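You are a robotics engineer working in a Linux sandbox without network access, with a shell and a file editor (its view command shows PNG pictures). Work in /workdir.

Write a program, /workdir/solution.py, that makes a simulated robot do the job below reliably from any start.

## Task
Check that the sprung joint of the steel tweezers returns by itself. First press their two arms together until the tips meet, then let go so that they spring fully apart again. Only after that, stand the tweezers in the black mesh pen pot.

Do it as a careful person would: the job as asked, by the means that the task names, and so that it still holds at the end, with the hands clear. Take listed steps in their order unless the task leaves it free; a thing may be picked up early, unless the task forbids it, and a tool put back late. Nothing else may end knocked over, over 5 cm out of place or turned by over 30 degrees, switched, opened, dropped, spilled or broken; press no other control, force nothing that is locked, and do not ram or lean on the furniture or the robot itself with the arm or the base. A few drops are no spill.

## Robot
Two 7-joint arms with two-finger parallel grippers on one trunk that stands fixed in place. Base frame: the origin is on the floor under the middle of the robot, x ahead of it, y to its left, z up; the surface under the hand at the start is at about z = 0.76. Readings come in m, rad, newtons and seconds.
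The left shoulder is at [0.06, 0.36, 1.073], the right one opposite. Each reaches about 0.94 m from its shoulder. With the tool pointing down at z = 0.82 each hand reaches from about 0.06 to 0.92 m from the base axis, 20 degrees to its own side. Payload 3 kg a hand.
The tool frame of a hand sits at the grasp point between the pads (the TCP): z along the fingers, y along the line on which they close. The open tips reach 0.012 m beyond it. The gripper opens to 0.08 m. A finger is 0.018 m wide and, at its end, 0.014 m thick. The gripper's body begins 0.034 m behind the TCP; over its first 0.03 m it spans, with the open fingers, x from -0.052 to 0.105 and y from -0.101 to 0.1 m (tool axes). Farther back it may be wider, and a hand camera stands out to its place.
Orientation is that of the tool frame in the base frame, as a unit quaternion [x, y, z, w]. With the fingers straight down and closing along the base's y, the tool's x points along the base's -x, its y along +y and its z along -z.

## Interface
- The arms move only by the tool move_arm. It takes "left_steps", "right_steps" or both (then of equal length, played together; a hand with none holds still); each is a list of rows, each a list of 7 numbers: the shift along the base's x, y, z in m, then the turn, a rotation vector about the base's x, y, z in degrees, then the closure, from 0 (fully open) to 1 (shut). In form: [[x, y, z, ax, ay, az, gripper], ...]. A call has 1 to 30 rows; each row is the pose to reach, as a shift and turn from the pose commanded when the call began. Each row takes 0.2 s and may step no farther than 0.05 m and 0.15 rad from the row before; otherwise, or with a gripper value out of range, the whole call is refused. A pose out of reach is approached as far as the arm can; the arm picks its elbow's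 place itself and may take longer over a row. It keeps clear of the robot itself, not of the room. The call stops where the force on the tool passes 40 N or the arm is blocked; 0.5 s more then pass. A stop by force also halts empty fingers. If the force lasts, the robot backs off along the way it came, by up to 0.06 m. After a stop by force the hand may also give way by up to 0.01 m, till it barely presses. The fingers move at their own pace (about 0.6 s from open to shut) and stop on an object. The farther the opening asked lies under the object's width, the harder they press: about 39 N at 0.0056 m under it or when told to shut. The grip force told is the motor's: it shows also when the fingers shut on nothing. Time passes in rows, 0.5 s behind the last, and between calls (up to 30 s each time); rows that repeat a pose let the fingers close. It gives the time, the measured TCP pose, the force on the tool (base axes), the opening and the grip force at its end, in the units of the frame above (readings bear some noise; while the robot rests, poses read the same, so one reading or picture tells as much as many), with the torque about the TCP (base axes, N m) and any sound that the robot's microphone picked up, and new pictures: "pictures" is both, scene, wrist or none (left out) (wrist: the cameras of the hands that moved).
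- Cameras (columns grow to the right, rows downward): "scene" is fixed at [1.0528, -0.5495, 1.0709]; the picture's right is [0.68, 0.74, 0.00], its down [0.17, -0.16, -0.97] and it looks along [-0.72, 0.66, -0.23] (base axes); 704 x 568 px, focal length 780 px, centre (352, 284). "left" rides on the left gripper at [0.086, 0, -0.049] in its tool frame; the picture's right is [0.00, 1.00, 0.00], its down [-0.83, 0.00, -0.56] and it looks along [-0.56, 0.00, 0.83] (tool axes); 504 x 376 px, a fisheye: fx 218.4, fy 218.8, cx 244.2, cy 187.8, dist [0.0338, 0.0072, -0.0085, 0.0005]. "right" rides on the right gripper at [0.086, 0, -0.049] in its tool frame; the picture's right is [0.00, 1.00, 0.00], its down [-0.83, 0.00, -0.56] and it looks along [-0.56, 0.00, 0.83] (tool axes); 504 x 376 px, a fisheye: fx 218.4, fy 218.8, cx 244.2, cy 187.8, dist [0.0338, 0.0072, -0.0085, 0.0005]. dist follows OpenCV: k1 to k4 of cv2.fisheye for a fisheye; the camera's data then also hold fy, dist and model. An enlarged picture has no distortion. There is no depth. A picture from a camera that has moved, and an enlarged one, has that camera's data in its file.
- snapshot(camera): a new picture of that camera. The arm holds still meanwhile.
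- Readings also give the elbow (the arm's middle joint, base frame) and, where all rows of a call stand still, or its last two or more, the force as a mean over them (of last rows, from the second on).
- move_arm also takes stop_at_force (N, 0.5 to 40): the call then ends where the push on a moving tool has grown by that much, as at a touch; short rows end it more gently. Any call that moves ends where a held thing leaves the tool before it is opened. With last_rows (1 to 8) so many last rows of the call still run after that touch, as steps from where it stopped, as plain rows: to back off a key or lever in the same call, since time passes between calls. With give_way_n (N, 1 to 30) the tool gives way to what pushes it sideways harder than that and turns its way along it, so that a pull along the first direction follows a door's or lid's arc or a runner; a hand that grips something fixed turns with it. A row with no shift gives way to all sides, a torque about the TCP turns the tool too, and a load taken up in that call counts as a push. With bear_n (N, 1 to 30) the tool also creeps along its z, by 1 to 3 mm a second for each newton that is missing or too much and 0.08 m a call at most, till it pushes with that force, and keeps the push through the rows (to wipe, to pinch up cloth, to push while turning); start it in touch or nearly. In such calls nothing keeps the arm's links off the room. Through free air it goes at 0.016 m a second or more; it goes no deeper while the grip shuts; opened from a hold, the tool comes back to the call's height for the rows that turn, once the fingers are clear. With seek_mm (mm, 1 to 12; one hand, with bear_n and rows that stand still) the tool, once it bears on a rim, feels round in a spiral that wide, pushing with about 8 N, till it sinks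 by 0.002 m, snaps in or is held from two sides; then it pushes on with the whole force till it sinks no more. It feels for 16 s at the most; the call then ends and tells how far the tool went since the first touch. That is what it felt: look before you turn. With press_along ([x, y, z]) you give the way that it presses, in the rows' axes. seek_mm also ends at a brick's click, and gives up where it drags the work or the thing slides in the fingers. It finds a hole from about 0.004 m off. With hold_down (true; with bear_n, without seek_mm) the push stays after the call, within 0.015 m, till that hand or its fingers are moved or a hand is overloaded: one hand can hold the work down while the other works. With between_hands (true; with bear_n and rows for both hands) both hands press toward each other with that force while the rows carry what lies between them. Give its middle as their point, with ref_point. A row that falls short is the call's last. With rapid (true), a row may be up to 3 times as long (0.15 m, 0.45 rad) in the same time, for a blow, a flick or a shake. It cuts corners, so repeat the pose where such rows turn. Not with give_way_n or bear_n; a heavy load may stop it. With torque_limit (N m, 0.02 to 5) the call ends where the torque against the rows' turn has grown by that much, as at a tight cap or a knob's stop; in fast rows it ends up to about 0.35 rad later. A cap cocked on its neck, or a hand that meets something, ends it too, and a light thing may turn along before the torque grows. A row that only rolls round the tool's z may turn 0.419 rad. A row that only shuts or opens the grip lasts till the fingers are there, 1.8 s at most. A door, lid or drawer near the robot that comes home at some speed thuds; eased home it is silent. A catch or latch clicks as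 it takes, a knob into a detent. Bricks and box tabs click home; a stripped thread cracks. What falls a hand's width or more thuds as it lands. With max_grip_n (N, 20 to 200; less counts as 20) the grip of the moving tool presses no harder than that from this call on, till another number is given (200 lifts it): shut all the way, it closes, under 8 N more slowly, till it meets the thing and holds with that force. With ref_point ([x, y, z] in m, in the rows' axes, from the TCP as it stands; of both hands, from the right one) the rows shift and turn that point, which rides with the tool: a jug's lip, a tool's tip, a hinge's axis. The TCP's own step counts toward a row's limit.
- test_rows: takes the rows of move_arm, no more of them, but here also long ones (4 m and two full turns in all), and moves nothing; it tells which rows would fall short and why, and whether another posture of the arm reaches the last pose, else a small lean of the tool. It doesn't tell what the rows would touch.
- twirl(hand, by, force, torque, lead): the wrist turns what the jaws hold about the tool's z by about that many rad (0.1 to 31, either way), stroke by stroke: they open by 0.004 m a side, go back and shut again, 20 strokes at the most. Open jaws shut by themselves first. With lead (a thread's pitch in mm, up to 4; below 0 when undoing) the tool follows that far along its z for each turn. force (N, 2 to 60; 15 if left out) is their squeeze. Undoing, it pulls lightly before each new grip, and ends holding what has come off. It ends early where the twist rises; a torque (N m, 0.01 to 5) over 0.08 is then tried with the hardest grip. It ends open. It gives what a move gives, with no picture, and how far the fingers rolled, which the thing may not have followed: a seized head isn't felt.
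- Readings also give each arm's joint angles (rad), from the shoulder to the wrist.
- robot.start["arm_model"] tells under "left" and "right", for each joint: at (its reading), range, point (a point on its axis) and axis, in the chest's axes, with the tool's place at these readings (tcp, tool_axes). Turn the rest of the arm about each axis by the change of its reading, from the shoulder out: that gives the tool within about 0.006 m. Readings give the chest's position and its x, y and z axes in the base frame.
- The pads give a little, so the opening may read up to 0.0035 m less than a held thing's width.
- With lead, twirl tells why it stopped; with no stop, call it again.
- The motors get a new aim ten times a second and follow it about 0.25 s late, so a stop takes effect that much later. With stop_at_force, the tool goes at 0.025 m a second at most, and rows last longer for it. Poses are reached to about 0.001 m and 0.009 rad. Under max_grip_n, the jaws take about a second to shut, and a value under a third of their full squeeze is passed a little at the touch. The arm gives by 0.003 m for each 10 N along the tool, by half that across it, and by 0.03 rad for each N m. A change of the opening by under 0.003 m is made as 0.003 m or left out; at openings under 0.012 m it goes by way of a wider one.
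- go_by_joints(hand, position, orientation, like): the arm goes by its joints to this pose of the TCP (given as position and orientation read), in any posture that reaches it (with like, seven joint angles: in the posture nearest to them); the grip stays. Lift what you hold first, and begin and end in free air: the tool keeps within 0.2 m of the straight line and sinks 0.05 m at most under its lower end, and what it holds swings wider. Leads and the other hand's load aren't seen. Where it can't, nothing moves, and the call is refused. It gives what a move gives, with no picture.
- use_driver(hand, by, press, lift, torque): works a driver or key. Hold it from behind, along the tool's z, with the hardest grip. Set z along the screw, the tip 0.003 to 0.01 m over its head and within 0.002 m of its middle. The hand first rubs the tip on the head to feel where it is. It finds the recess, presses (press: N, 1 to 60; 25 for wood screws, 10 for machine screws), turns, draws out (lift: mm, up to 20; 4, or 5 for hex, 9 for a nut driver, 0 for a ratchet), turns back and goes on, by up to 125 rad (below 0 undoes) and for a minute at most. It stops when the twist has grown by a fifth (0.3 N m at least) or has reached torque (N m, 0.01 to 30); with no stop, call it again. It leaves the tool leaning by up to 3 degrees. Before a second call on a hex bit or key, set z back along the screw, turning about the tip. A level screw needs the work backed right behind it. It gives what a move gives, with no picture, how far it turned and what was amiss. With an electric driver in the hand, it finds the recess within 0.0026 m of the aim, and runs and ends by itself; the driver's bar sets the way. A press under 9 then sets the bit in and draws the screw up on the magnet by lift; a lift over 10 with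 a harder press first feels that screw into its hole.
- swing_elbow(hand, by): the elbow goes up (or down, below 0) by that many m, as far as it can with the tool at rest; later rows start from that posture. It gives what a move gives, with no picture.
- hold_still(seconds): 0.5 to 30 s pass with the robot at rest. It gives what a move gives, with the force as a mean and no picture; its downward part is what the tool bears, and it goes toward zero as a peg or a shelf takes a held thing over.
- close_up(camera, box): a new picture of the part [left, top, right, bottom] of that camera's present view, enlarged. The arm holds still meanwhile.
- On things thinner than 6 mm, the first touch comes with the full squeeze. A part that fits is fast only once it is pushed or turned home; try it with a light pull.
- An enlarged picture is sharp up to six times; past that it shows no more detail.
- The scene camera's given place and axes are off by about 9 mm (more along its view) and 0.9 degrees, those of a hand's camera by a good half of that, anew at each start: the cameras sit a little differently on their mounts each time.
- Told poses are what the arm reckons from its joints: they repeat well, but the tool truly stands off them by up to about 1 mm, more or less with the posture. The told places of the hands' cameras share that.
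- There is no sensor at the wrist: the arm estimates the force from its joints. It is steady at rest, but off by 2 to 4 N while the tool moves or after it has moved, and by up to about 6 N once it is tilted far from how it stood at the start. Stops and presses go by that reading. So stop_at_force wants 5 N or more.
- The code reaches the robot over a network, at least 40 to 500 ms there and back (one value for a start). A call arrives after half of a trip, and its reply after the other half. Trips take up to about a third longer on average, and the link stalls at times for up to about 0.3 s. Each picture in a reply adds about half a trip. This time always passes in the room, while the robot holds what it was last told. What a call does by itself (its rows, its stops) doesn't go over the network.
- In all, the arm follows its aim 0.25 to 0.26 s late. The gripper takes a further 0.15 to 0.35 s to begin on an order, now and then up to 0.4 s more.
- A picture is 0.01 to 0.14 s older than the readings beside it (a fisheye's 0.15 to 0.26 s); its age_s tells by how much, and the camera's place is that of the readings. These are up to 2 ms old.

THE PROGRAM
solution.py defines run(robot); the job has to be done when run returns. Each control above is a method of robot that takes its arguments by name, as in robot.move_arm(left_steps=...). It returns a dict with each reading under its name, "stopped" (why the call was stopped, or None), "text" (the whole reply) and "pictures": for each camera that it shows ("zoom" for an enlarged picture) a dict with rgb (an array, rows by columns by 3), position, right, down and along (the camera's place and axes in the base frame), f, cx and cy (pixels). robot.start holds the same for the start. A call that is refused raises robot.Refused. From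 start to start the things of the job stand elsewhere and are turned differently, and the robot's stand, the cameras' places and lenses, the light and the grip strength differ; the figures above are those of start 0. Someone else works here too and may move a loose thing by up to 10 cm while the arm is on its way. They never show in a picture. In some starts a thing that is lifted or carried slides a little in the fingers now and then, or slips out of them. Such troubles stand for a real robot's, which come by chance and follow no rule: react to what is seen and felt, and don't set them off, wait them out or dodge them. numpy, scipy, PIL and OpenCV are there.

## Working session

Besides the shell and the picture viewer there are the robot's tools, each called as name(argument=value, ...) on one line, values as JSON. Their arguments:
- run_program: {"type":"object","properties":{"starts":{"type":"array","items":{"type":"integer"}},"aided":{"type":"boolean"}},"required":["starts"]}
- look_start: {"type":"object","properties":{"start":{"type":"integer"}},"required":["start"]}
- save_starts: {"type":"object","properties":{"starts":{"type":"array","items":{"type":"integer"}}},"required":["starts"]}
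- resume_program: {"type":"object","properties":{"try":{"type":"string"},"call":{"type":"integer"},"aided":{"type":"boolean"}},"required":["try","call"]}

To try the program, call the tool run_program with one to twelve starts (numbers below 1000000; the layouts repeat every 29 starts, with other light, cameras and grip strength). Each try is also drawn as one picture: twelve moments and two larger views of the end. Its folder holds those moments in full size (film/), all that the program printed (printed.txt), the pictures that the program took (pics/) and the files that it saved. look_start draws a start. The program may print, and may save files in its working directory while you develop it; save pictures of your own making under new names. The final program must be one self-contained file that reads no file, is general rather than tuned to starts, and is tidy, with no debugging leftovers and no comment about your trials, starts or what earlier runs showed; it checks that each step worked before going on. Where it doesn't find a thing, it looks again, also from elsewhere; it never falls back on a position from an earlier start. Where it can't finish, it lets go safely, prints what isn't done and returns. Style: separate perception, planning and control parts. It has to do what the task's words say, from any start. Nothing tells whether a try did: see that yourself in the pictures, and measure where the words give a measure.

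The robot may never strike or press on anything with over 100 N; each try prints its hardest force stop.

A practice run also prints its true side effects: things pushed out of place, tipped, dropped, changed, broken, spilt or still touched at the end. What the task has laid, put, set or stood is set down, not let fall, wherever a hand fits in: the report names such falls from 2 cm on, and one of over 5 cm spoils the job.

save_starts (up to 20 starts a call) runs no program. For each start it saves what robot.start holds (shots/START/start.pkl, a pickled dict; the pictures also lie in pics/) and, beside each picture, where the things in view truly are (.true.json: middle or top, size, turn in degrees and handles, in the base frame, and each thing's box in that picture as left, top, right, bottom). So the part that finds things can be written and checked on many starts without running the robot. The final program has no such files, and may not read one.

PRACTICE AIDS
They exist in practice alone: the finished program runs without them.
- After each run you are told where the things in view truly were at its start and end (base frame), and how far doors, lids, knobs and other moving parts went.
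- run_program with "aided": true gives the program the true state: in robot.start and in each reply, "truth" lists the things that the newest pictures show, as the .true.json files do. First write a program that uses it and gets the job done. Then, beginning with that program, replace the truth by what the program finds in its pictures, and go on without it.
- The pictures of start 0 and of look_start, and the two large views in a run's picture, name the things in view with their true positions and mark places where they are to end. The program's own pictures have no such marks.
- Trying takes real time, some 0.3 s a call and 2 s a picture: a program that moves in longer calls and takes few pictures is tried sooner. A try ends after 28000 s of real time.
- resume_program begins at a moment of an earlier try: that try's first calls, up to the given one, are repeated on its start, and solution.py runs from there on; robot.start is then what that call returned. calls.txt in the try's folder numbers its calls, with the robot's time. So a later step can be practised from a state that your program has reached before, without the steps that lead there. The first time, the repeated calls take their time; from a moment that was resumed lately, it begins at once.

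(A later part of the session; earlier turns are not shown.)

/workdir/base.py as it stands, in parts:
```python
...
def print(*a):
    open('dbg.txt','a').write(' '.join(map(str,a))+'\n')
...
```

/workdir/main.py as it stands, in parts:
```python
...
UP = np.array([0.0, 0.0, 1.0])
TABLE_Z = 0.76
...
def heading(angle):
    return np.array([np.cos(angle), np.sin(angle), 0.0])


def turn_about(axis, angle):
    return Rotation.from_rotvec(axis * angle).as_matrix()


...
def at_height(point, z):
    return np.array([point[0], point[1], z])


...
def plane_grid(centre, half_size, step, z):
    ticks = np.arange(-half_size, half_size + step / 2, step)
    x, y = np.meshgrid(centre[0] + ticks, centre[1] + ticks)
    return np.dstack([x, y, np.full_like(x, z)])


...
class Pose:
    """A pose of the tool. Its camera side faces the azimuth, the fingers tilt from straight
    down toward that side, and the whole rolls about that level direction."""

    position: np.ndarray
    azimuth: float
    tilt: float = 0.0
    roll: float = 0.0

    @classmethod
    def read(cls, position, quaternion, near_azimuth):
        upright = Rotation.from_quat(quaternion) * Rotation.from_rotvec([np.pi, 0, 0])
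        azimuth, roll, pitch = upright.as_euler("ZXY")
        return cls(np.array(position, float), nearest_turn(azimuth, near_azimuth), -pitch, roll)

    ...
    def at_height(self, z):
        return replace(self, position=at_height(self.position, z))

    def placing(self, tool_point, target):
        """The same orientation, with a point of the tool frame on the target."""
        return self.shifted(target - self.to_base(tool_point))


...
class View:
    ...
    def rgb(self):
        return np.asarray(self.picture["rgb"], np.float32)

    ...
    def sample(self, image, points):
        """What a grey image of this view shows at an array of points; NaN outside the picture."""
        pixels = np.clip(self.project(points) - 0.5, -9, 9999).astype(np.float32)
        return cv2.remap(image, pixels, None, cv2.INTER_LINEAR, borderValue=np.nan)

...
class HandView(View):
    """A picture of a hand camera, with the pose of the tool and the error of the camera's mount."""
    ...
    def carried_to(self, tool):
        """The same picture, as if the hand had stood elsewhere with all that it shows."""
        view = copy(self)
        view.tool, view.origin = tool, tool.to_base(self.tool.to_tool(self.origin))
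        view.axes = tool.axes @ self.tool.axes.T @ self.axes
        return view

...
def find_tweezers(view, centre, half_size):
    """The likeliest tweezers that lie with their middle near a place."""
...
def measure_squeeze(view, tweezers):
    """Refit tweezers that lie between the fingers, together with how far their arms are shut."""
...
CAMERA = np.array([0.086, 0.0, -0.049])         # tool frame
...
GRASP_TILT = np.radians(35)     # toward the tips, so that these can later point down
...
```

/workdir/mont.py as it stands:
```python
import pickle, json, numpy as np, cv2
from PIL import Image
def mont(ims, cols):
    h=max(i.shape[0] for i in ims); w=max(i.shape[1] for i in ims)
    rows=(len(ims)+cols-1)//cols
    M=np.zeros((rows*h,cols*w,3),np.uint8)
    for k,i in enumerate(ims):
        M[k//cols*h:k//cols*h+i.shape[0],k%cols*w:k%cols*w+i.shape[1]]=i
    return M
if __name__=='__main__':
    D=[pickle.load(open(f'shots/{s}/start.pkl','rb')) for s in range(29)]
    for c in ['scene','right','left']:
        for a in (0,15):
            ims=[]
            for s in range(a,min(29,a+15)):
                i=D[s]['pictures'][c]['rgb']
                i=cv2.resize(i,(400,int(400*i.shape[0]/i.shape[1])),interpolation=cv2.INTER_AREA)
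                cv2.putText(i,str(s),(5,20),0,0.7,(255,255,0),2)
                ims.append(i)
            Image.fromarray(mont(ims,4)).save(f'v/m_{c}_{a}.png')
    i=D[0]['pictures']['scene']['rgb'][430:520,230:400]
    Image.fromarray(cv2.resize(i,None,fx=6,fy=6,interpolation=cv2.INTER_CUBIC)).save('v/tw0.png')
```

run_program(starts=[2906,70411,815263,4468,333333,92017,560872,17349,248160,6789,777001,41234])

```text
start 2906: the program ran to its end; ended at 102 s after 73 calls; force stops 0; side effects: none; picture: runs/021_start2906/film.png
truly, at the start (base frame, m): tweezers arm middle [0.641, -0.066, 0.767], turned to -0.0 degrees (shut 0.0, open 4.0); tweezers middle [0.634, -0.056, 0.767], turned 0.0 degrees; pen pot top [0.572, 0.258, 0.764], turned 48.0 degrees; pen pot middle [0.572, 0.258, 0.809], turned 48.0 degrees; plywood disc middle [0.6, -0.25, 0.763], turned -50.0 degrees; plastic grass tuft middle [0.727, 0.083, 0.769], turned -102.0 degrees; hard rubber glue board middle [0.64, -0.06, 0.761], turned -88.0 degrees; plywood disc middle [0.73, -0.25, 0.763], turned -90.0 degrees; glue gun switch middle [0.815, 0.108, 0.788], slid to -0.0 (shut 0.0, open 0.006); glue gun trigger middle [0.856, 0.129, 0.776], turned to -0.0 degrees (shut 0.0, open 20.0); glue gun middle [0.846, 0.12, 0.776], turned -90.0 degrees; glue gun cord middle [0.879, 0.128, 0.774]; bulb tester switch middle [0.844, -0.24, 0.785], turned to -11.0 degrees (shut -11.0, open 11.0); glue stick in the gun middle [0.874, 0.055, 0.774], slid to -0.0 (shut 0.0, open 0.045)
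truly, at the end (base frame, m): tweezers arm middle [0.586, 0.279, 0.831], turned to -0.0 degrees (shut 0.0, open 4.0); tweezers middle [0.584, 0.269, 0.825], turned 100.0 degrees; pen pot top [0.572, 0.258, 0.764], turned 48.0 degrees; pen pot middle [0.572, 0.258, 0.809], turned 48.0 degrees; wood chip middle [0.678, 0.292, 0.761], turned -90.0 degrees; wood chip middle [0.722, 0.276, 0.761], turned -90.0 degrees; wood chip middle [0.736, 0.277, 0.761], turned -90.0 degrees; plastic grass tuft middle [0.727, 0.083, 0.769], turned -102.0 degrees; glue gun switch middle [0.815, 0.108, 0.788], slid to -0.0 (shut 0.0, open 0.006); glue gun trigger middle [0.856, 0.129, 0.776], turned to -0.0 degrees (shut 0.0, open 20.0); hard rubber glue board middle [0.64, -0.06, 0.761], turned -88.0 degrees; glue gun middle [0.846, 0.12, 0.776], turned -90.0 degrees; glue gun cord middle [0.879, 0.128, 0.774]; glue stick in the gun middle [0.874, 0.055, 0.774], slid to -0.0 (shut 0.0, open 0.045); wide craft stick middle [0.664, 0.613, 0.761], turned -23.0 degrees
truly, parts that move: tweezers arm turns from 0 (shut) to 4 (open) degrees: -0 at the start, -0 to 4.1 on the way, -0 at the end; glue gun switch slides from 0 (shut) to 6 (open) mm: -0 at the start, -0 to -0 on the way, -0 at the end; glue gun trigger turns from 0 (shut) to 20 (open) degrees: -0 at the start, -0 to -0 on the way, -0 at the end; bulb tester switch turns from -11 (shut) to 11 (open) degrees: -11 at the start, -11 to -11 on the way, -11 at the end; glue stick in the gun slides from 0 (shut) to 45 (open) mm: -0 at the start, -0 to -0 on the way, -0 at the end
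Done: the tips met and sprang apart, and the tweezers stand in the pot.

start 70411: the program ran to its end; ended at 104 s after 66 calls; force stops 0; side effects: none; picture: runs/021_start70411/film.png
truly, at the start (base frame, m): tweezers arm middle [0.591, -0.066, 0.767], turned to -0.0 degrees (shut 0.0, open 4.0); tweezers middle [0.584, -0.056, 0.767], turned 0.0 degrees; pen pot top [0.529, 0.224, 0.764], turned 146.0 degrees; pen pot middle [0.529, 0.224, 0.809], turned 146.0 degrees; plywood disc middle [0.55, -0.25, 0.763], turned -50.0 degrees; plywood disc middle [0.68, -0.25, 0.763], turned -90.0 degrees; plastic grass tuft middle [0.677, 0.083, 0.769], turned -102.0 degrees; bulb tester switch middle [0.794, -0.24, 0.785], turned to -11.0 degrees (shut -11.0, open 11.0); hard rubber glue board middle [0.59, -0.06, 0.761], turned -88.0 degrees; glue gun switch middle [0.765, 0.108, 0.788], slid to -0.0 (shut 0.0, open 0.006); glue gun trigger middle [0.806, 0.129, 0.776], turned to -0.0 degrees (shut 0.0, open 20.0); glue gun middle [0.796, 0.12, 0.776], turned -90.0 degrees; glue gun cord middle [0.829, 0.128, 0.774]; glue stick in the gun middle [0.824, 0.055, 0.774], slid to -0.0 (shut 0.0, open 0.045); bulb tester cord middle [0.948, -0.262, 0.808]
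truly, at the end (base frame, m): tweezers arm middle [0.521, 0.232, 0.823], turned to -0.0 degrees (shut 0.0, open 4.0); tweezers middle [0.531, 0.228, 0.818], turned -179.0 degrees; pen pot top [0.529, 0.224, 0.764], turned 146.0 degrees; pen pot middle [0.529, 0.224, 0.809], turned 146.0 degrees; wood chip middle [0.628, 0.292, 0.761], turned -90.0 degrees; plastic grass tuft middle [0.677, 0.083, 0.769], turned -102.0 degrees; glue gun switch middle [0.765, 0.108, 0.788], slid to -0.0 (shut 0.0, open 0.006); glue gun trigger middle [0.806, 0.129, 0.776], turned to -0.0 degrees (shut 0.0, open 20.0); hard rubber glue board middle [0.59, -0.06, 0.761], turned -88.0 degrees; glue gun middle [0.796, 0.12, 0.776], turned -90.0 degrees; glue gun cord middle [0.829, 0.128, 0.774]; glue stick in the gun middle [0.824, 0.055, 0.774], slid to -0.0 (shut 0.0, open 0.045); wide craft stick middle [0.614, 0.613, 0.761], turned -23.0 degrees
truly, parts that move: tweezers arm turns from 0 (shut) to 4 (open) degrees: -0 at the start, -0 to 4.1 on the way, -0 at the end; bulb tester switch turns from -11 (shut) to 11 (open) degrees: -11 at the start, -11 to -11 on the way, -11 at the end; glue gun switch slides from 0 (shut) to 6 (open) mm: -0 at the start, -0 to -0 on the way, -0 at the end; glue gun trigger turns from 0 (shut) to 20 (open) degrees: -0 at the start, -0 to -0 on the way, -0 at the end; glue stick in the gun slides from 0 (shut) to 45 (open) mm: -0 at the start, -0 to -0 on the way, -0 at the end; socket box switch turns from -11 (shut) to 11 (open) degrees: 11 at the start, 11 to 11 on the way, 11 at the end
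Done: the tips met and sprang apart, and the tweezers stand in the pot.

start 815263: the program ran to its end; ended at 119 s after 65 calls; force stops 0; side effects: none; picture: runs/021_start815263/film.png
truly, at the start (base frame, m): tweezers arm middle [0.591, -0.066, 0.767], turned to -0.0 degrees (shut 0.0, open 4.0); tweezers middle [0.584, -0.056, 0.767], turned 0.0 degrees; pen pot top [0.34, 0.153, 0.764], turned -64.0 degrees; pen pot middle [0.34, 0.153, 0.809], turned -64.0 degrees; plywood disc middle [0.68, -0.25, 0.763], turned -90.0 degrees; plywood disc middle [0.55, -0.25, 0.763], turned -50.0 degrees; bulb tester switch middle [0.794, -0.24, 0.785], turned to -11.0 degrees (shut -11.0, open 11.0); hard rubber glue board middle [0.59, -0.06, 0.761], turned -88.0 degrees; plastic grass tuft middle [0.677, 0.083, 0.769], turned -102.0 degrees; bulb tester cord middle [0.948, -0.262, 0.808]
truly, at the end (base frame, m): tweezers arm middle [0.335, 0.154, 0.824], turned to -0.0 degrees (shut 0.0, open 4.0); tweezers middle [0.34, 0.161, 0.816], turned -92.0 degrees; pen pot top [0.34, 0.153, 0.764], turned -64.0 degrees; pen pot middle [0.34, 0.153, 0.809], turned -64.0 degrees; wide craft stick middle [0.614, 0.613, 0.761], turned -23.0 degrees
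truly, parts that move: tweezers arm turns from 0 (shut) to 4 (open) degrees: -0 at the start, -0 to 4.1 on the way, -0 at the end; bulb tester switch turns from -11 (shut) to 11 (open) degrees: -11 at the start, -11 to -11 on the way, -11 at the end; glue stick in the gun slides from 0 (shut) to 45 (open) mm: -0 at the start, -0 to -0 on the way, -0 at the end; glue gun trigger turns from 0 (shut) to 20 (open) degrees: -0 at the start, -0 to -0 on the way, -0 at the end; socket box switch turns from -11 (shut) to 11 (open) degrees: 11 at the start, 11 to 11 on the way, 11 at the end; glue gun switch slides from 0 (shut) to 6 (open) mm: -0 at the start, -0 to -0 on the way, -0 at the end
Done: the tips met and sprang apart, and the tweezers stand in the pot.

start 4468: the program ran to its end; ended at 117 s after 65 calls; force stops 0; side effects: none; picture: runs/021_start4468/film.png
truly, at the start (base frame, m): tweezers arm middle [0.591, -0.116, 0.767], turned to -0.0 degrees (shut 0.0, open 4.0); tweezers middle [0.584, -0.106, 0.767], turned 0.0 degrees; pen pot top [0.383, 0.157, 0.764], turned 107.0 degrees; pen pot middle [0.383, 0.157, 0.809], turned 107.0 degrees; plastic grass tuft middle [0.677, 0.033, 0.769], turned -102.0 degrees; plywood disc middle [0.55, -0.3, 0.763], turned -50.0 degrees; hard rubber glue board middle [0.59, -0.11, 0.761], turned -88.0 degrees; plywood disc middle [0.68, -0.3, 0.763], turned -90.0 degrees; glue gun trigger middle [0.806, 0.079, 0.776], turned to -0.0 degrees (shut 0.0, open 20.0); glue gun middle [0.796, 0.07, 0.776], turned -90.0 degrees; glue gun cord middle [0.829, 0.078, 0.774]; glue stick in the gun middle [0.824, 0.005, 0.774], slid to -0.0 (shut 0.0, open 0.045); bulb tester switch middle [0.794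, -0.29, 0.785], turned to -11.0 degrees (shut -11.0, open 11.0)
truly, at the end (base frame, m): tweezers arm middle [0.366, 0.169, 0.833], turned to -0.0 degrees (shut 0.0, open 4.0); tweezers middle [0.371, 0.175, 0.824], turned -113.0 degrees; pen pot top [0.383, 0.157, 0.764], turned 107.0 degrees; pen pot middle [0.383, 0.157, 0.809], turned 107.0 degrees; plastic grass tuft middle [0.677, 0.033, 0.769], turned -102.0 degrees
truly, parts that move: tweezers arm turns from 0 (shut) to 4 (open) degrees: -0 at the start, -0 to 4.1 on the way, -0 at the end; glue gun trigger turns from 0 (shut) to 20 (open) degrees: -0 at the start, -0 to -0 on the way, -0 at the end; glue stick in the gun slides from 0 (shut) to 45 (open) mm: -0 at the start, -0 to -0 on the way, -0 at the end; bulb tester switch turns from -11 (shut) to 11 (open) degrees: -11 at the start, -11 to -11 on the way, -11 at the end; socket box switch turns from -11 (shut) to 11 (open) degrees: 11 at the start, 11 to 11 on the way, 11 at the end; glue gun switch slides from 0 (shut) to 6 (open) mm: -0 at the start, -0 to -0 on the way, -0 at the end
Done: the tips met and sprang apart, and the tweezers stand in the pot.

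start 333333: the program ran to its end; ended at 99 s after 69 calls; force stops 0; side effects: none; picture: runs/021_start333333/film.png
truly, at the start (base frame, m): tweezers arm middle [0.591, -0.066, 0.767], turned to -0.0 degrees (shut 0.0, open 4.0); tweezers middle [0.584, -0.056, 0.767], turned 0.0 degrees; pen pot top [0.422, 0.309, 0.764], turned 110.0 degrees; pen pot middle [0.422, 0.309, 0.809], turned 110.0 degrees; plywood disc middle [0.55, -0.25, 0.763], turned -50.0 degrees; plywood disc middle [0.68, -0.25, 0.763], turned -90.0 degrees; bulb tester switch middle [0.794, -0.24, 0.785], turned to -11.0 degrees (shut -11.0, open 11.0); hard rubber glue board middle [0.59, -0.06, 0.761], turned -88.0 degrees; plastic grass tuft middle [0.677, 0.083, 0.769], turned -102.0 degrees; glue gun switch middle [0.765, 0.108, 0.788], slid to -0.0 (shut 0.0, open 0.006); glue gun trigger middle [0.806, 0.129, 0.776], turned to -0.0 degrees (shut 0.0, open 20.0); glue gun middle [0.796, 0.12, 0.776], turned -90.0 degrees; bulb tester cord middle [0.948, -0.262, 0.808]; glue gun cord middle [0.829, 0.128, 0.774]; glue stick in the gun middle [0.824, 0.055, 0.774], slid to -0.0 (shut 0.0, open 0.045)
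truly, at the end (base frame, m): tweezers arm middle [0.409, 0.327, 0.833], turned to -0.0 degrees (shut 0.0, open 4.0); tweezers middle [0.417, 0.331, 0.824], turned -136.0 degrees; pen pot top [0.422, 0.309, 0.764], turned 110.0 degrees; pen pot middle [0.422, 0.309, 0.809], turned 110.0 degrees; plastic grass tuft middle [0.677, 0.083, 0.769], turned -102.0 degrees; wide craft stick middle [0.614, 0.613, 0.761], turned -23.0 degrees; glue gun switch middle [0.765, 0.108, 0.788], slid to -0.0 (shut 0.0, open 0.006)
truly, parts that move: tweezers arm turns from 0 (shut) to 4 (open) degrees: -0 at the start, -0 to 4.1 on the way, -0 at the end; bulb tester switch turns from -11 (shut) to 11 (open) degrees: -11 at the start, -11 to -11 on the way, -11 at the end; glue gun switch slides from 0 (shut) to 6 (open) mm: -0 at the start, -0 to -0 on the way, -0 at the end; glue gun trigger turns from 0 (shut) to 20 (open) degrees: -0 at the start, -0 to -0 on the way, -0 at the end; glue stick in the gun slides from 0 (shut) to 45 (open) mm: -0 at the start, -0 to -0 on the way, -0 at the end; socket box switch turns from -11 (shut) to 11 (open) degrees: 11 at the start, 11 to 11 on the way, 11 at the end
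Done: the tips met and sprang apart, and the tweezers stand in the pot.

start 92017: the program ran to its end; ended at 106 s after 65 calls; force stops 0; side effects: none; picture: runs/021_start92017/film.png
truly, at the start (base frame, m): tweezers arm middle [0.591, -0.166, 0.767], turned to -0.0 degrees (shut 0.0, open 4.0); tweezers middle [0.584, -0.156, 0.767], turned 0.0 degrees; pen pot top [0.399, 0.235, 0.764], turned 29.0 degrees; plywood disc middle [0.55, -0.35, 0.763], turned -50.0 degrees; pen pot middle [0.399, 0.235, 0.809], turned 29.0 degrees; plywood disc middle [0.68, -0.35, 0.763], turned -90.0 degrees; hard rubber glue board middle [0.59, -0.16, 0.761], turned -88.0 degrees; bulb tester switch middle [0.795, -0.34, 0.785], turned to -11.0 degrees (shut -11.0, open 11.0); plastic grass tuft middle [0.677, -0.017, 0.769], turned -102.0 degrees; glue gun switch middle [0.765, 0.008, 0.788], slid to -0.0 (shut 0.0, open 0.006); glue gun trigger middle [0.806, 0.029, 0.776], turned to -0.0 degrees (shut 0.0, open 20.0); glue gun middle [0.796, 0.02, 0.776], turned -90.0 degrees; glue gun cord middle [0.829, 0.029, 0.774]
truly, at the end (base frame, m): tweezers arm middle [0.387, 0.252, 0.834], turned to -0.0 degrees (shut 0.0, open 4.0); tweezers middle [0.391, 0.258, 0.824], turned -108.0 degrees; pen pot top [0.399, 0.235, 0.764], turned 29.0 degrees; pen pot middle [0.399, 0.235, 0.809], turned 29.0 degrees; wide craft stick middle [0.613, 0.513, 0.761], turned -23.0 degrees
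truly, parts that move: tweezers arm turns from 0 (shut) to 4 (open) degrees: -0 at the start, -0 to 4.1 on the way, -0 at the end; bulb tester switch turns from -11 (shut) to 11 (open) degrees: -11 at the start, -11 to -11 on the way, -11 at the end; glue gun switch slides from 0 (shut) to 6 (open) mm: -0 at the start, -0 to -0 on the way, -0 at the end; glue gun trigger turns from 0 (shut) to 20 (open) degrees: -0 at the start, -0 to -0 on the way, -0 at the end; glue stick in the gun slides from 0 (shut) to 45 (open) mm: -0 at the start, -0 to -0 on the way, -0 at the end
Done: the tips met and sprang apart, and the tweezers stand in the pot.

start 560872: the program ran to its end; ended at 102 s after 65 calls; force stops 0; side effects: none; picture: runs/021_start560872/film.png
truly, at the start (base frame, m): tweezers arm middle [0.591, -0.066, 0.767], turned to -0.0 degrees (shut 0.0, open 4.0); tweezers middle [0.584, -0.056, 0.767], turned 0.0 degrees; pen pot top [0.384, 0.284, 0.764], turned 99.0 degrees; plywood disc middle [0.55, -0.25, 0.763], turned -50.0 degrees; hard rubber glue board middle [0.59, -0.06, 0.761], turned -88.0 degrees; pen pot middle [0.384, 0.284, 0.809], turned 99.0 degrees; plastic grass tuft middle [0.677, 0.083, 0.769], turned -102.0 degrees; plywood disc middle [0.68, -0.25, 0.763], turned -90.0 degrees; bulb tester switch middle [0.795, -0.24, 0.785], turned to -11.0 degrees (shut -11.0, open 11.0); glue gun trigger middle [0.806, 0.129, 0.776], turned to -0.0 degrees (shut 0.0, open 20.0); glue gun middle [0.796, 0.12, 0.776], turned -90.0 degrees; glue gun cord middle [0.829, 0.129, 0.774]; glue stick in the gun middle [0.824, 0.055, 0.774], slid to -0.0 (shut 0.0, open 0.045)
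truly, at the end (base frame, m): tweezers arm middle [0.376, 0.296, 0.823], turned to -0.0 degrees (shut 0.0, open 4.0); tweezers middle [0.386, 0.291, 0.82], turned 158.0 degrees; pen pot top [0.384, 0.284, 0.764], turned 99.0 degrees; pen pot middle [0.384, 0.284, 0.809], turned 99.0 degrees; wide craft stick middle [0.613, 0.613, 0.761], turned -23.0 degrees
truly, parts that move: tweezers arm turns from 0 (shut) to 4 (open) degrees: -0 at the start, -0 to 4.1 on the way, -0 at the end; bulb tester switch turns from -11 (shut) to 11 (open) degrees: -11 at the start, -11 to -11 on the way, -11 at the end; glue gun trigger turns from 0 (shut) to 20 (open) degrees: -0 at the start, -0 to -0 on the way, -0 at the end; glue stick in the gun slides from 0 (shut) to 45 (open) mm: -0 at the start, -0 to -0 on the way, -0 at the end; socket box switch turns from -11 (shut) to 11 (open) degrees: 11 at the start, 11 to 11 on the way, 11 at the end; glue gun switch slides from 0 (shut) to 6 (open) mm: -0 at the start, -0 to -0 on the way, -0 at the end
Done: the tips met and sprang apart, and the tweezers stand in the pot.

start 17349: the program ran to its end; ended at 97 s after 66 calls; force stops 0; side effects: none; picture: runs/021_start17349/film.png
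truly, at the start (base frame, m): tweezers arm middle [0.591, -0.066, 0.767], turned to -0.0 degrees (shut 0.0, open 4.0); tweezers middle [0.584, -0.056, 0.767], turned 0.0 degrees; pen pot top [0.422, 0.309, 0.764], turned 110.0 degrees; plywood disc middle [0.55, -0.25, 0.763], turned -50.0 degrees; plywood disc middle [0.68, -0.25, 0.763], turned -90.0 degrees; hard rubber glue board middle [0.59, -0.06, 0.761], turned -88.0 degrees; bulb tester switch middle [0.795, -0.24, 0.785], turned to -11.0 degrees (shut -11.0, open 11.0); pen pot middle [0.422, 0.309, 0.809], turned 110.0 degrees; plastic grass tuft middle [0.677, 0.083, 0.769], turned -102.0 degrees; glue gun trigger middle [0.806, 0.129, 0.776], turned to -0.0 degrees (shut 0.0, open 20.0); glue gun middle [0.796, 0.12, 0.776], turned -90.0 degrees; glue gun cord middle [0.829, 0.129, 0.774]; bulb tester cord middle [0.948, -0.262, 0.808]; glue stick in the gun middle [0.824, 0.055, 0.774], slid to -0.0 (shut 0.0, open 0.045); wide craft stick middle [0.613, 0.613, 0.761], turned -23.0 degrees
truly, at the end (base frame, m): tweezers arm middle [0.407, 0.33, 0.834], turned to -0.0 degrees (shut 0.0, open 4.0); tweezers middle [0.415, 0.334, 0.826], turned -141.0 degrees; pen pot top [0.422, 0.309, 0.764], turned 110.0 degrees; pen pot middle [0.422, 0.309, 0.809], turned 110.0 degrees; wood chip middle [0.672, 0.277, 0.761], turned -90.0 degrees; plastic grass tuft middle [0.677, 0.083, 0.769], turned -102.0 degrees; wide craft stick middle [0.613, 0.613, 0.761], turned -23.0 degrees
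truly, parts that move: tweezers arm turns from 0 (shut) to 4 (open) degrees: -0 at the start, -0 to 4.1 on the way, -0 at the end; bulb tester switch turns from -11 (shut) to 11 (open) degrees: -11 at the start, -11 to -11 on the way, -11 at the end; glue gun trigger turns from 0 (shut) to 20 (open) degrees: -0 at the start, -0 to -0 on the way, -0 at the end; glue stick in the gun slides from 0 (shut) to 45 (open) mm: -0 at the start, -0 to -0 on the way, -0 at the end; socket box switch turns from -11 (shut) to 11 (open) degrees: 11 at the start, 11 to 11 on the way, 11 at the end; glue gun switch slides from 0 (shut) to 6 (open) mm: -0 at the start, -0 to -0 on the way, -0 at the end
Done: the tips met and sprang apart, and the tweezers stand in the pot.

start 248160: the program ran to its end; ended at 98 s after 69 calls; force stops 0; side effects: none; picture: runs/021_start248160/film.png
truly, at the start (base frame, m): tweezers arm middle [0.591, -0.066, 0.767], turned to -0.0 degrees (shut 0.0, open 4.0); tweezers middle [0.584, -0.056, 0.767], turned 0.0 degrees; pen pot top [0.422, 0.309, 0.764], turned 110.0 degrees; plywood disc middle [0.55, -0.25, 0.763], turned -50.0 degrees; plywood disc middle [0.68, -0.25, 0.763], turned -90.0 degrees; bulb tester switch middle [0.795, -0.24, 0.785], turned to -11.0 degrees (shut -11.0, open 11.0); pen pot middle [0.422, 0.309, 0.809], turned 110.0 degrees; hard rubber glue board middle [0.59, -0.06, 0.761], turned -88.0 degrees; plastic grass tuft middle [0.677, 0.083, 0.769], turned -102.0 degrees; glue gun switch middle [0.765, 0.108, 0.788], slid to -0.0 (shut 0.0, open 0.006); glue gun trigger middle [0.806, 0.129, 0.776], turned to -0.0 degrees (shut 0.0, open 20.0); glue gun middle [0.796, 0.12, 0.776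], turned -90.0 degrees; glue gun cord middle [0.829, 0.129, 0.774]; bulb tester cord middle [0.948, -0.262, 0.808]; glue stick in the gun middle [0.824, 0.055, 0.774], slid to -0.0 (shut 0.0, open 0.045); wide craft stick middle [0.613, 0.613, 0.761], turned -23.0 degrees
truly, at the end (base frame, m): tweezers arm middle [0.418, 0.313, 0.824], turned to -0.0 degrees (shut 0.0, open 4.0); tweezers middle [0.427, 0.315, 0.816], turned -129.0 degrees; pen pot top [0.422, 0.309, 0.764], turned 110.0 degrees; pen pot middle [0.422, 0.309, 0.809], turned 110.0 degrees; plastic grass tuft middle [0.677, 0.083, 0.769], turned -102.0 degrees; wide craft stick middle [0.613, 0.613, 0.761], turned -23.0 degrees; glue gun switch middle [0.765, 0.108, 0.788], slid to -0.0 (shut 0.0, open 0.006)
truly, parts that move: tweezers arm turns from 0 (shut) to 4 (open) degrees: -0 at the start, -0 to 4.1 on the way, -0 at the end; bulb tester switch turns from -11 (shut) to 11 (open) degrees: -11 at the start, -11 to -11 on the way, -11 at the end; glue gun switch slides from 0 (shut) to 6 (open) mm: -0 at the start, -0 to -0 on the way, -0 at the end; glue gun trigger turns from 0 (shut) to 20 (open) degrees: -0 at the start, -0 to -0 on the way, -0 at the end; glue stick in the gun slides from 0 (shut) to 45 (open) mm: -0 at the start, -0 to -0 on the way, -0 at the end; socket box switch turns from -11 (shut) to 11 (open) degrees: 11 at the start, 11 to 11 on the way, 11 at the end
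Done: the tips met and sprang apart, and the tweezers stand in the pot.

start 6789: the program ran to its end; ended at 109 s after 64 calls; force stops 0; side effects: none; picture: runs/021_start6789/film.png
truly, at the start (base frame, m): tweezers arm middle [0.641, -0.116, 0.767], turned to -0.0 degrees (shut 0.0, open 4.0); tweezers middle [0.634, -0.106, 0.767], turned 0.0 degrees; pen pot top [0.443, 0.044, 0.764], turned -95.0 degrees; pen pot middle [0.443, 0.044, 0.809], turned -95.0 degrees; plywood disc middle [0.6, -0.3, 0.763], turned -50.0 degrees; plastic grass tuft middle [0.727, 0.033, 0.769], turned -102.0 degrees; hard rubber glue board middle [0.64, -0.11, 0.761], turned -88.0 degrees; plywood disc middle [0.73, -0.3, 0.763], turned -90.0 degrees; glue gun trigger middle [0.856, 0.079, 0.776], turned to -0.0 degrees (shut 0.0, open 20.0); glue gun middle [0.846, 0.07, 0.776], turned -90.0 degrees; glue gun cord middle [0.879, 0.078, 0.774]; bulb tester switch middle [0.844, -0.29, 0.785], turned to -11.0 degrees (shut -11.0, open 11.0); glue stick in the gun middle [0.874, 0.005, 0.774], slid to -0.0 (shut 0.0, open 0.045)
truly, at the end (base frame, m): tweezers arm middle [0.421, 0.058, 0.832], turned to -0.0 degrees (shut 0.0, open 4.0); tweezers middle [0.43, 0.06, 0.826], turned -155.0 degrees; pen pot top [0.443, 0.044, 0.764], turned -95.0 degrees; pen pot middle [0.443, 0.044, 0.809], turned -95.0 degrees; hard rubber glue board middle [0.64, -0.11, 0.761], turned -88.0 degrees; plastic grass tuft middle [0.727, 0.033, 0.769], turned -102.0 degrees
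truly, parts that move: tweezers arm turns from 0 (shut) to 4 (open) degrees: -0 at the start, -0 to 4.1 on the way, -0 at the end; glue gun trigger turns from 0 (shut) to 20 (open) degrees: -0 at the start, -0 to -0 on the way, -0 at the end; bulb tester switch turns from -11 (shut) to 11 (open) degrees: -11 at the start, -11 to -11 on the way, -11 at the end; glue stick in the gun slides from 0 (shut) to 45 (open) mm: -0 at the start, -0 to -0 on the way, -0 at the end; glue gun switch slides from 0 (shut) to 6 (open) mm: -0 at the start, -0 to -0 on the way, -0 at the end
Done: the tips met and sprang apart, and the tweezers stand in the pot.

start 777001: the program ran to its end; ended at 116 s after 65 calls; force stops 0; side effects: none; picture: runs/021_start777001/film.png
truly, at the start (base frame, m): tweezers arm middle [0.591, -0.216, 0.767], turned to -0.0 degrees (shut 0.0, open 4.0); tweezers middle [0.584, -0.206, 0.767], turned 0.0 degrees; pen pot top [0.334, 0.21, 0.764], turned -114.0 degrees; pen pot middle [0.334, 0.21, 0.809], turned -114.0 degrees; plywood disc middle [0.55, -0.4, 0.763], turned -50.0 degrees; plastic grass tuft middle [0.677, -0.067, 0.769], turned -102.0 degrees; hard rubber glue board middle [0.59, -0.21, 0.761], turned -88.0 degrees; plywood disc middle [0.68, -0.4, 0.763], turned -90.0 degrees; glue gun trigger middle [0.806, -0.021, 0.776], turned to -0.0 degrees (shut 0.0, open 20.0); glue gun middle [0.796, -0.03, 0.776], turned -90.0 degrees; glue gun cord middle [0.829, -0.021, 0.774]; glue stick in the gun middle [0.824, -0.095, 0.774], slid to -0.0 (shut 0.0, open 0.045)
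truly, at the end (base frame, m): tweezers arm middle [0.315, 0.224, 0.833], turned to -0.0 degrees (shut 0.0, open 4.0); tweezers middle [0.322, 0.228, 0.824], turned -130.0 degrees; pen pot top [0.334, 0.21, 0.764], turned -114.0 degrees; pen pot middle [0.334, 0.21, 0.809], turned -114.0 degrees
truly, parts that move: tweezers arm turns from 0 (shut) to 4 (open) degrees: -0 at the start, -0 to 4.1 on the way, -0 at the end; glue gun trigger turns from 0 (shut) to 20 (open) degrees: -0 at the start, -0 to -0 on the way, -0 at the end; glue stick in the gun slides from 0 (shut) to 45 (open) mm: -0 at the start, -0 to -0 on the way, -0 at the end; bulb tester switch turns from -11 (shut) to 11 (open) degrees: -11 at the start, -11 to -11 on the way, -11 at the end; glue gun switch slides from 0 (shut) to 6 (open) mm: -0 at the start, -0 to -0 on the way, -0 at the end
Done: the tips met and sprang apart, and the tweezers stand in the pot.

start 41234: the program ran to its end; ended at 103 s after 68 calls; force stops 0; side effects: none; picture: runs/021_start41234/film.png
truly, at the start (base frame, m): tweezers arm middle [0.591, -0.116, 0.767], turned to -0.0 degrees (shut 0.0, open 4.0); tweezers middle [0.584, -0.106, 0.767], turned 0.0 degrees; pen pot top [0.352, 0.069, 0.764], turned -97.0 degrees; plywood disc middle [0.55, -0.3, 0.763], turned -50.0 degrees; plastic grass tuft middle [0.677, 0.033, 0.769], turned -102.0 degrees; wood chip middle [0.672, 0.227, 0.761], turned -90.0 degrees; glue gun switch middle [0.765, 0.058, 0.788], slid to -0.0 (shut 0.0, open 0.006); hard rubber glue board middle [0.59, -0.11, 0.761], turned -88.0 degrees; pen pot middle [0.352, 0.069, 0.809], turned -97.0 degrees; plywood disc middle [0.68, -0.3, 0.763], turned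 -90.0 degrees; glue gun trigger middle [0.806, 0.079, 0.776], turned to -0.0 degrees (shut 0.0, open 20.0); glue gun middle [0.796, 0.07, 0.776], turned -90.0 degrees; glue gun cord middle [0.829, 0.079, 0.774]; glue stick in the gun middle [0.824, 0.005, 0.774], slid to -0.0 (shut 0.0, open 0.045); bulb tester switch middle [0.795, -0.29, 0.785], turned to -11.0 degrees (shut -11.0, open 11.0)
truly, at the end (base frame, m): tweezers arm middle [0.328, 0.077, 0.835], turned to -0.0 degrees (shut 0.0, open 4.0); tweezers middle [0.331, 0.085, 0.826], turned -97.0 degrees; pen pot top [0.352, 0.069, 0.764], turned -97.0 degrees; pen pot middle [0.352, 0.069, 0.809], turned -97.0 degrees; hard rubber glue board middle [0.59, -0.11, 0.761], turned -88.0 degrees; plastic grass tuft middle [0.677, 0.033, 0.769], turned -102.0 degrees
truly, parts that move: tweezers arm turns from 0 (shut) to 4 (open) degrees: -0 at the start, -0 to 4.1 on the way, -0 at the end; glue gun switch slides from 0 (shut) to 6 (open) mm: -0 at the start, -0 to -0 on the way, -0 at the end; glue gun trigger turns from 0 (shut) to 20 (open) degrees: -0 at the start, -0 to -0 on the way, -0 at the end; glue stick in the gun slides from 0 (shut) to 45 (open) mm: -0 at the start, -0 to -0 on the way, -0 at the end; bulb tester switch turns from -11 (shut) to 11 (open) degrees: -11 at the start, -11 to -11 on the way, -11 at the end
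Done: the tips met and sprang apart, and the tweezers stand in the pot.
```

```bash
cd /workdir && for d in runs/021_start*/; do echo $d $(awk '{print $4}' $d/calls.txt | sort | uniq -c | tr -s ' \n' ' '); done; ls runs/021_start2906/pics | grep png | tr '\n' ' '; python3 - <<'E'
import glob,cv2,numpy as np
from PIL import Image
from mont import mont
ims=[]
for d in sorted(glob.glob('runs/021_start*/')):
    P=sorted(glob.glob(d+'pics/*zoom*.png'))
    z=[p for p in P]
    print(d,len(z))
E
```

```text
runs/021_start17349/ 14 close_up 35 move_arm 4 snapshot 13 test_rows
runs/021_start248160/ 14 close_up 36 move_arm 4 snapshot 15 test_rows
runs/021_start2906/ 14 close_up 36 move_arm 4 snapshot 19 test_rows
runs/021_start333333/ 14 close_up 36 move_arm 4 snapshot 15 test_rows
runs/021_start41234/ 14 close_up 37 move_arm 5 snapshot 12 test_rows
runs/021_start4468/ 14 close_up 36 move_arm 4 snapshot 11 test_rows
runs/021_start560872/ 14 close_up 36 move_arm 4 snapshot 11 test_rows
runs/021_start6789/ 14 close_up 35 move_arm 4 snapshot 11 test_rows
runs/021_start70411/ 14 close_up 35 move_arm 4 snapshot 13 test_rows
runs/021_start777001/ 14 close_up 36 move_arm 4 snapshot 11 test_rows
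runs/021_start815263/ 14 close_up 36 move_arm 4 snapshot 11 test_rows
runs/021_start92017/ 14 close_up 36 move_arm 4 snapshot 11 test_rows
000_left.png 000_right.png 000_scene.png 005_zoom.png 008_zoom.png 009_scene.png 017_right.png 020_zoom.png 027_zoom.png 030_zoom.png 031_zoom.png 037_zoom.png 043_zoom.png 045_zoom.png 048_zoom.png 054_zoom.png 060_zoom.png 062_zoom.png 070_right.png 079_right.png 087_zoom.png runs/021_start17349/ 14
runs/021_start248160/ 14
runs/021_start2906/ 14
runs/021_start333333/ 14
runs/021_start41234/ 14
runs/021_start4468/ 14
runs/021_start560872/ 14
runs/021_start6789/ 14
runs/021_start70411/ 14
runs/021_start777001/ 14
runs/021_start815263/ 14
runs/021_start92017/ 14
```

```bash
cd /workdir && python3 - <<'E'
import glob,cv2,numpy as np
from PIL import Image
from mont import mont
ims=[]
for d in sorted(glob.glob('runs/021_start*/')):
    P=sorted(glob.glob(d+'pics/*zoom*.png'))
    for k,(i,n) in enumerate(((8,'pressed'),(9,'let go'),(-1,'end'))):
        im=np.array(Image.open(P[i]).convert('RGB'));h,w=im.shape[:2]
        if k<2: im=im[:,w//2-w//5:w//2+w//5];im=cv2.resize(im,(110,260),interpolation=cv2.INTER_AREA)
        else: im=cv2.resize(im[h//6:-h//6,w//6:-w//6],(260,260),interpolation=cv2.INTER_AREA)
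        cv2.putText(im,n if k<2 else d[14:-1],(3,14),0,0.5,(255,255,0),1)
        row=im if k==0 else np.hstack([row,im])
    ims.append(row)
Image.fromarray(mont(ims,3)).save('v/a.png')
P=sorted(glob.glob('runs/021_start41234/pics/*right.png'))
Image.fromarray(np.hstack([np.array(Image.open(p).convert('RGB')) for p in P[-3:]])).save('v/b.png');print(P)
E
```

```text
['runs/021_start41234/pics/000_right.png', 'runs/021_start41234/pics/014_right.png', 'runs/021_start41234/pics/066_right.png', 'runs/021_start41234/pics/070_right.png', 'runs/021_start41234/pics/076_right.png']
```

View /workdir/v/a.png

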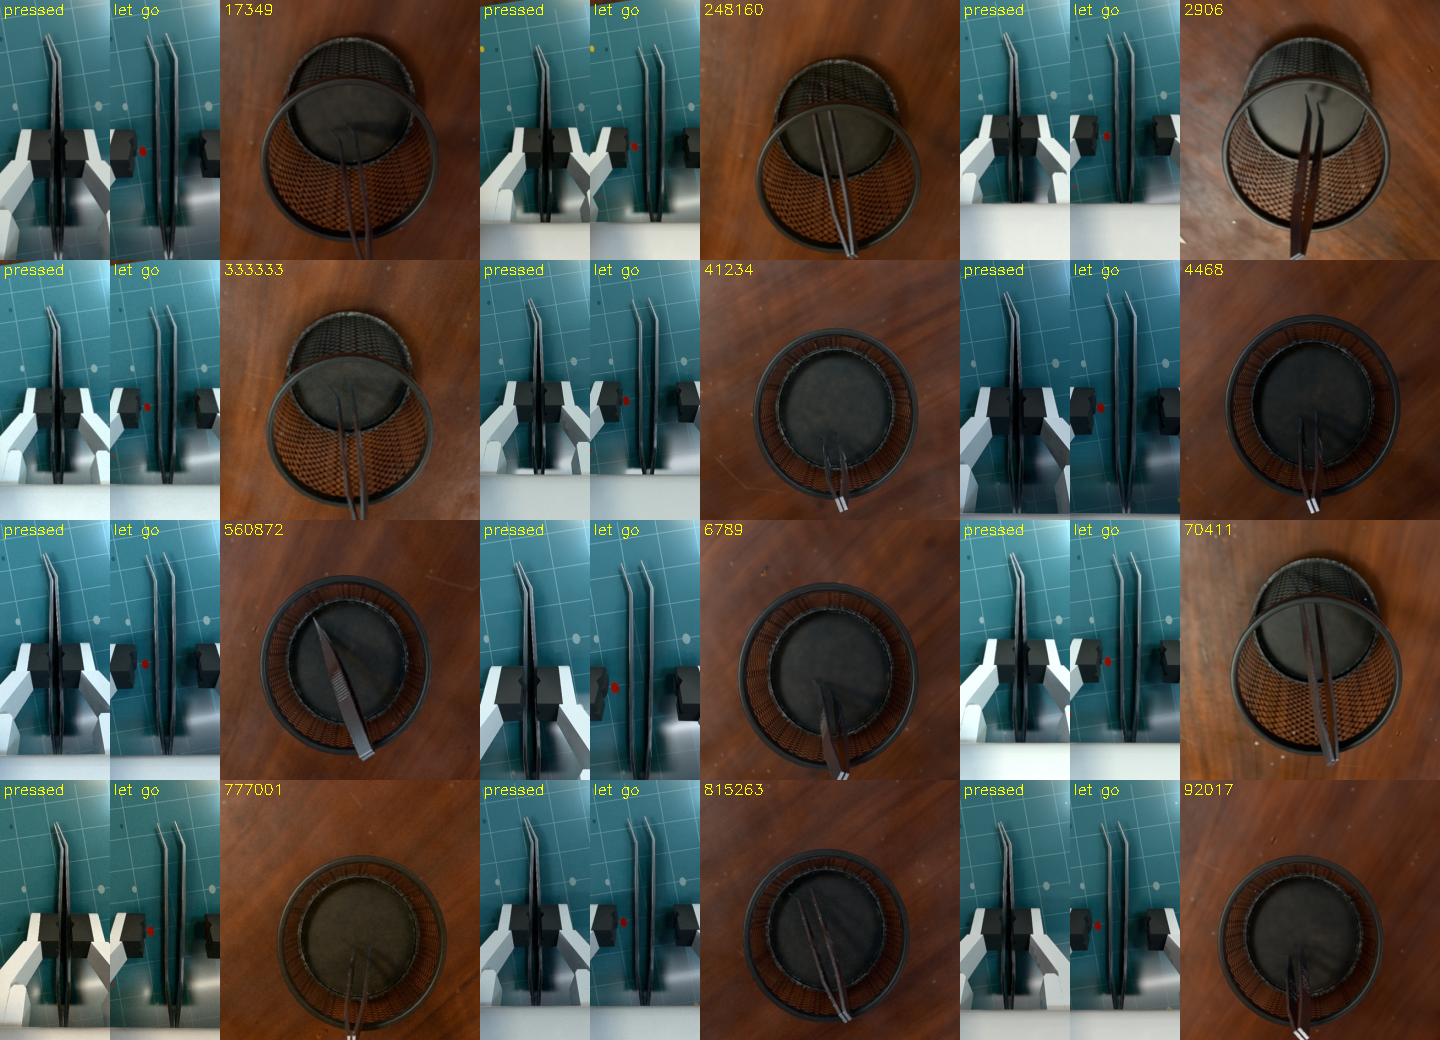

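View /workdir/v/b.png

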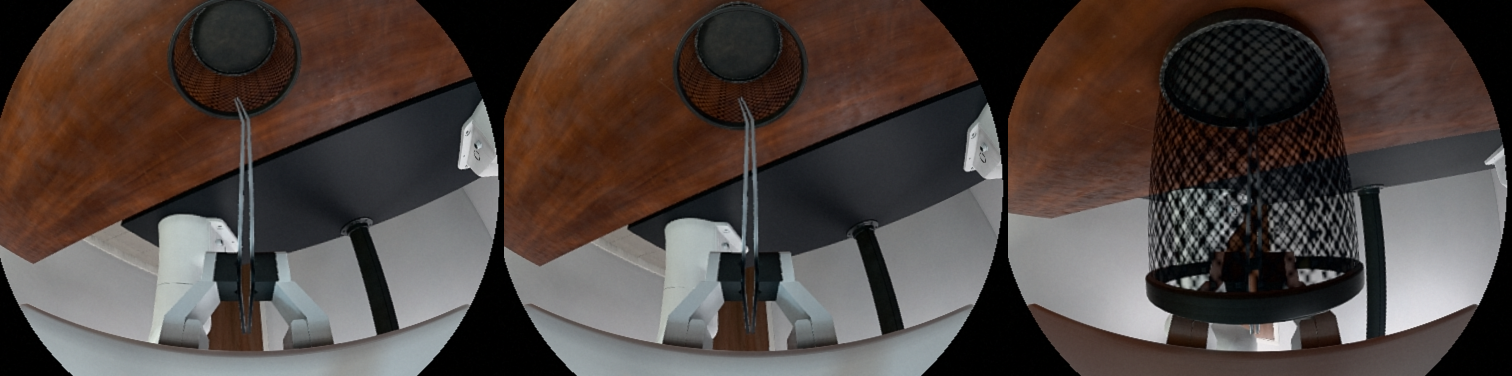

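```bash
cd /workdir && python3 - <<'E'
import glob,cv2,numpy as np
from PIL import Image
ims=[]
for d in sorted(glob.glob('runs/021_start*/')):
    P=sorted(glob.glob(d+'pics/*right.png'))
    im=np.array(Image.open(P[2]).convert('RGB'))[70:370,215:275];im=cv2.resize(im,None,fx=2,fy=2,interpolation=cv2.INTER_CUBIC)
    cv2.putText(im,d[14:-1],(3,14),0,0.5,(255,255,0),1);ims.append(im)
Image.fromarray(np.hstack(ims)).save('v/a.png')
E
cmp main.py solution.py && cmp solution.py runs/021_start41234/solution.py && echo same
```

```text
same
```

View /workdir/v/a.png

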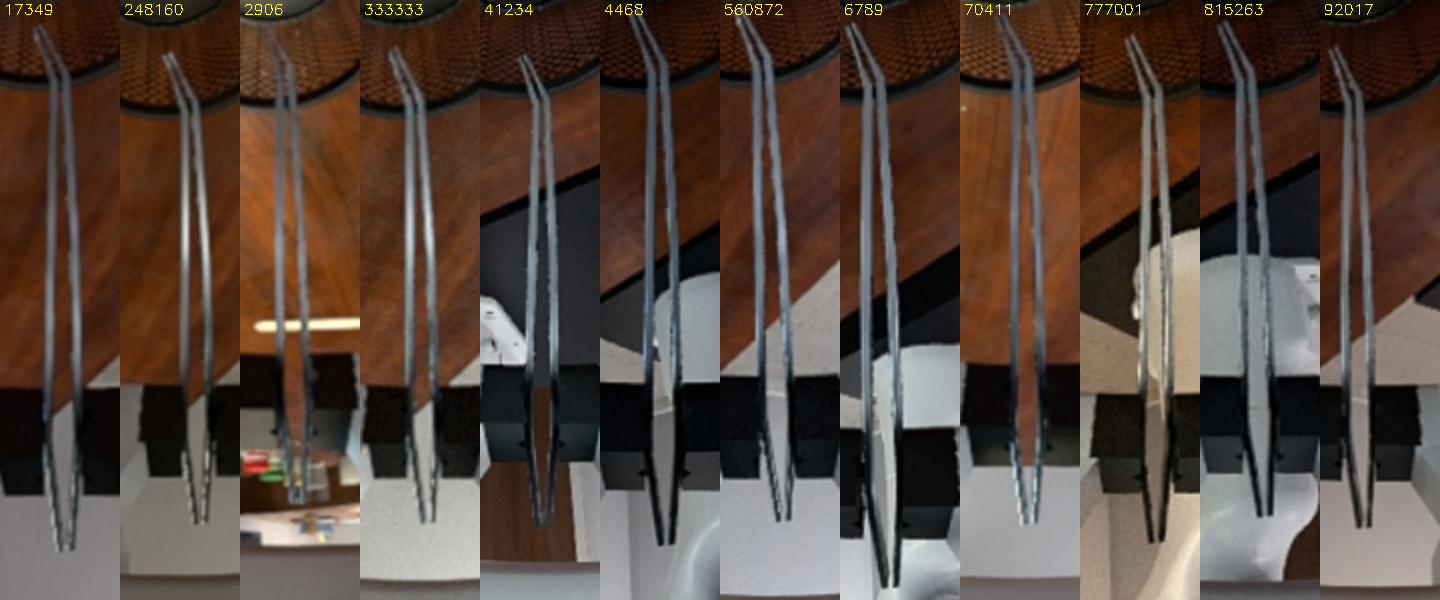

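```bash
cd /workdir && python3 - <<'E'
import glob,json,cv2,numpy as np
from PIL import Image
from main import *
def load(p):
    j=json.load(open(p[:-4]+'.json'));j['rgb']=np.array(Image.open(p).convert('RGB'));return j
d='runs/021_start41234/'
print(load(d+'pics/066_right.png').keys(),load(sorted(glob.glob(d+'pics/*zoom.png'))[-2]).keys())
C=np.column_stack([[0,1,0],[-0.83,0,-0.56],[-0.56,0,0.83]]).astype(float);C/=np.linalg.norm(C,axis=0)
for d in sorted(glob.glob('runs/021_start*/')):
    look=load(sorted(glob.glob(d+'pics/*right.png'))[2]);zp=sorted(glob.glob(d+'pics/*zoom.png'))[-2];z=load(zp)
    s=load(d+'pics/000_right.png')
    def ax(p): return np.column_stack([p[k] for k in('right','down','along')])
    def tool(p,A):
        R=A@C.T;q=Rotation.from_matrix(R).as_quat();return Pose.read(np.array(p['position'])-R@CAMERA,q,np.pi)
    # the zoom's own axes differ from the fisheye's: take the tool's heading from the picture's right
    az=np.arctan2(z['right'][1],z['right'][0])+np.pi/2
    P=Pose(np.zeros(3),az,GRASP_TILT);P=P.placing(CAMERA,np.array(z['position']))
    vz=HandView(z,P,np.zeros(6));tw=find_tweezers(vz,at_height(P.position,TABLE_Z)+0.034*heading(az),0.02);tw=measure_squeeze(vz,tw)
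    vl=HandView(look,tool(look,ax(look)),np.zeros(6)).carried_to(P)
    g=plane_grid(np.zeros(2),0.07,0.0005,0)[120:161]@turn_about(UP,tw.azimuth).T+tw.centre+0.002*UP
    a,b=(np.stack([v.sample(v.rgb[...,k].copy(),g) for k in range(3)],-1) for v in(vz,vl))
    im=cv2.resize(np.uint8(np.nan_to_num(np.vstack([a,b]))),None,fx=2.5,fy=1.5);cv2.putText(im,d[14:-1],(300,14),0,0.5,(255,255,0),1)
    globals().setdefault('ims',[]).append(im)
from mont import mont
Image.fromarray(mont(ims,2)).save('v/a.png')
E
```

```text
dict_keys(['position', 'right', 'down', 'along', 'f', 'cx', 'cy', 'fy', 'dist', 'model', 'age_s', 'rgb']) dict_keys(['position', 'right', 'down', 'along', 'f', 'cx', 'cy', 'age_s', 'rgb'])
```

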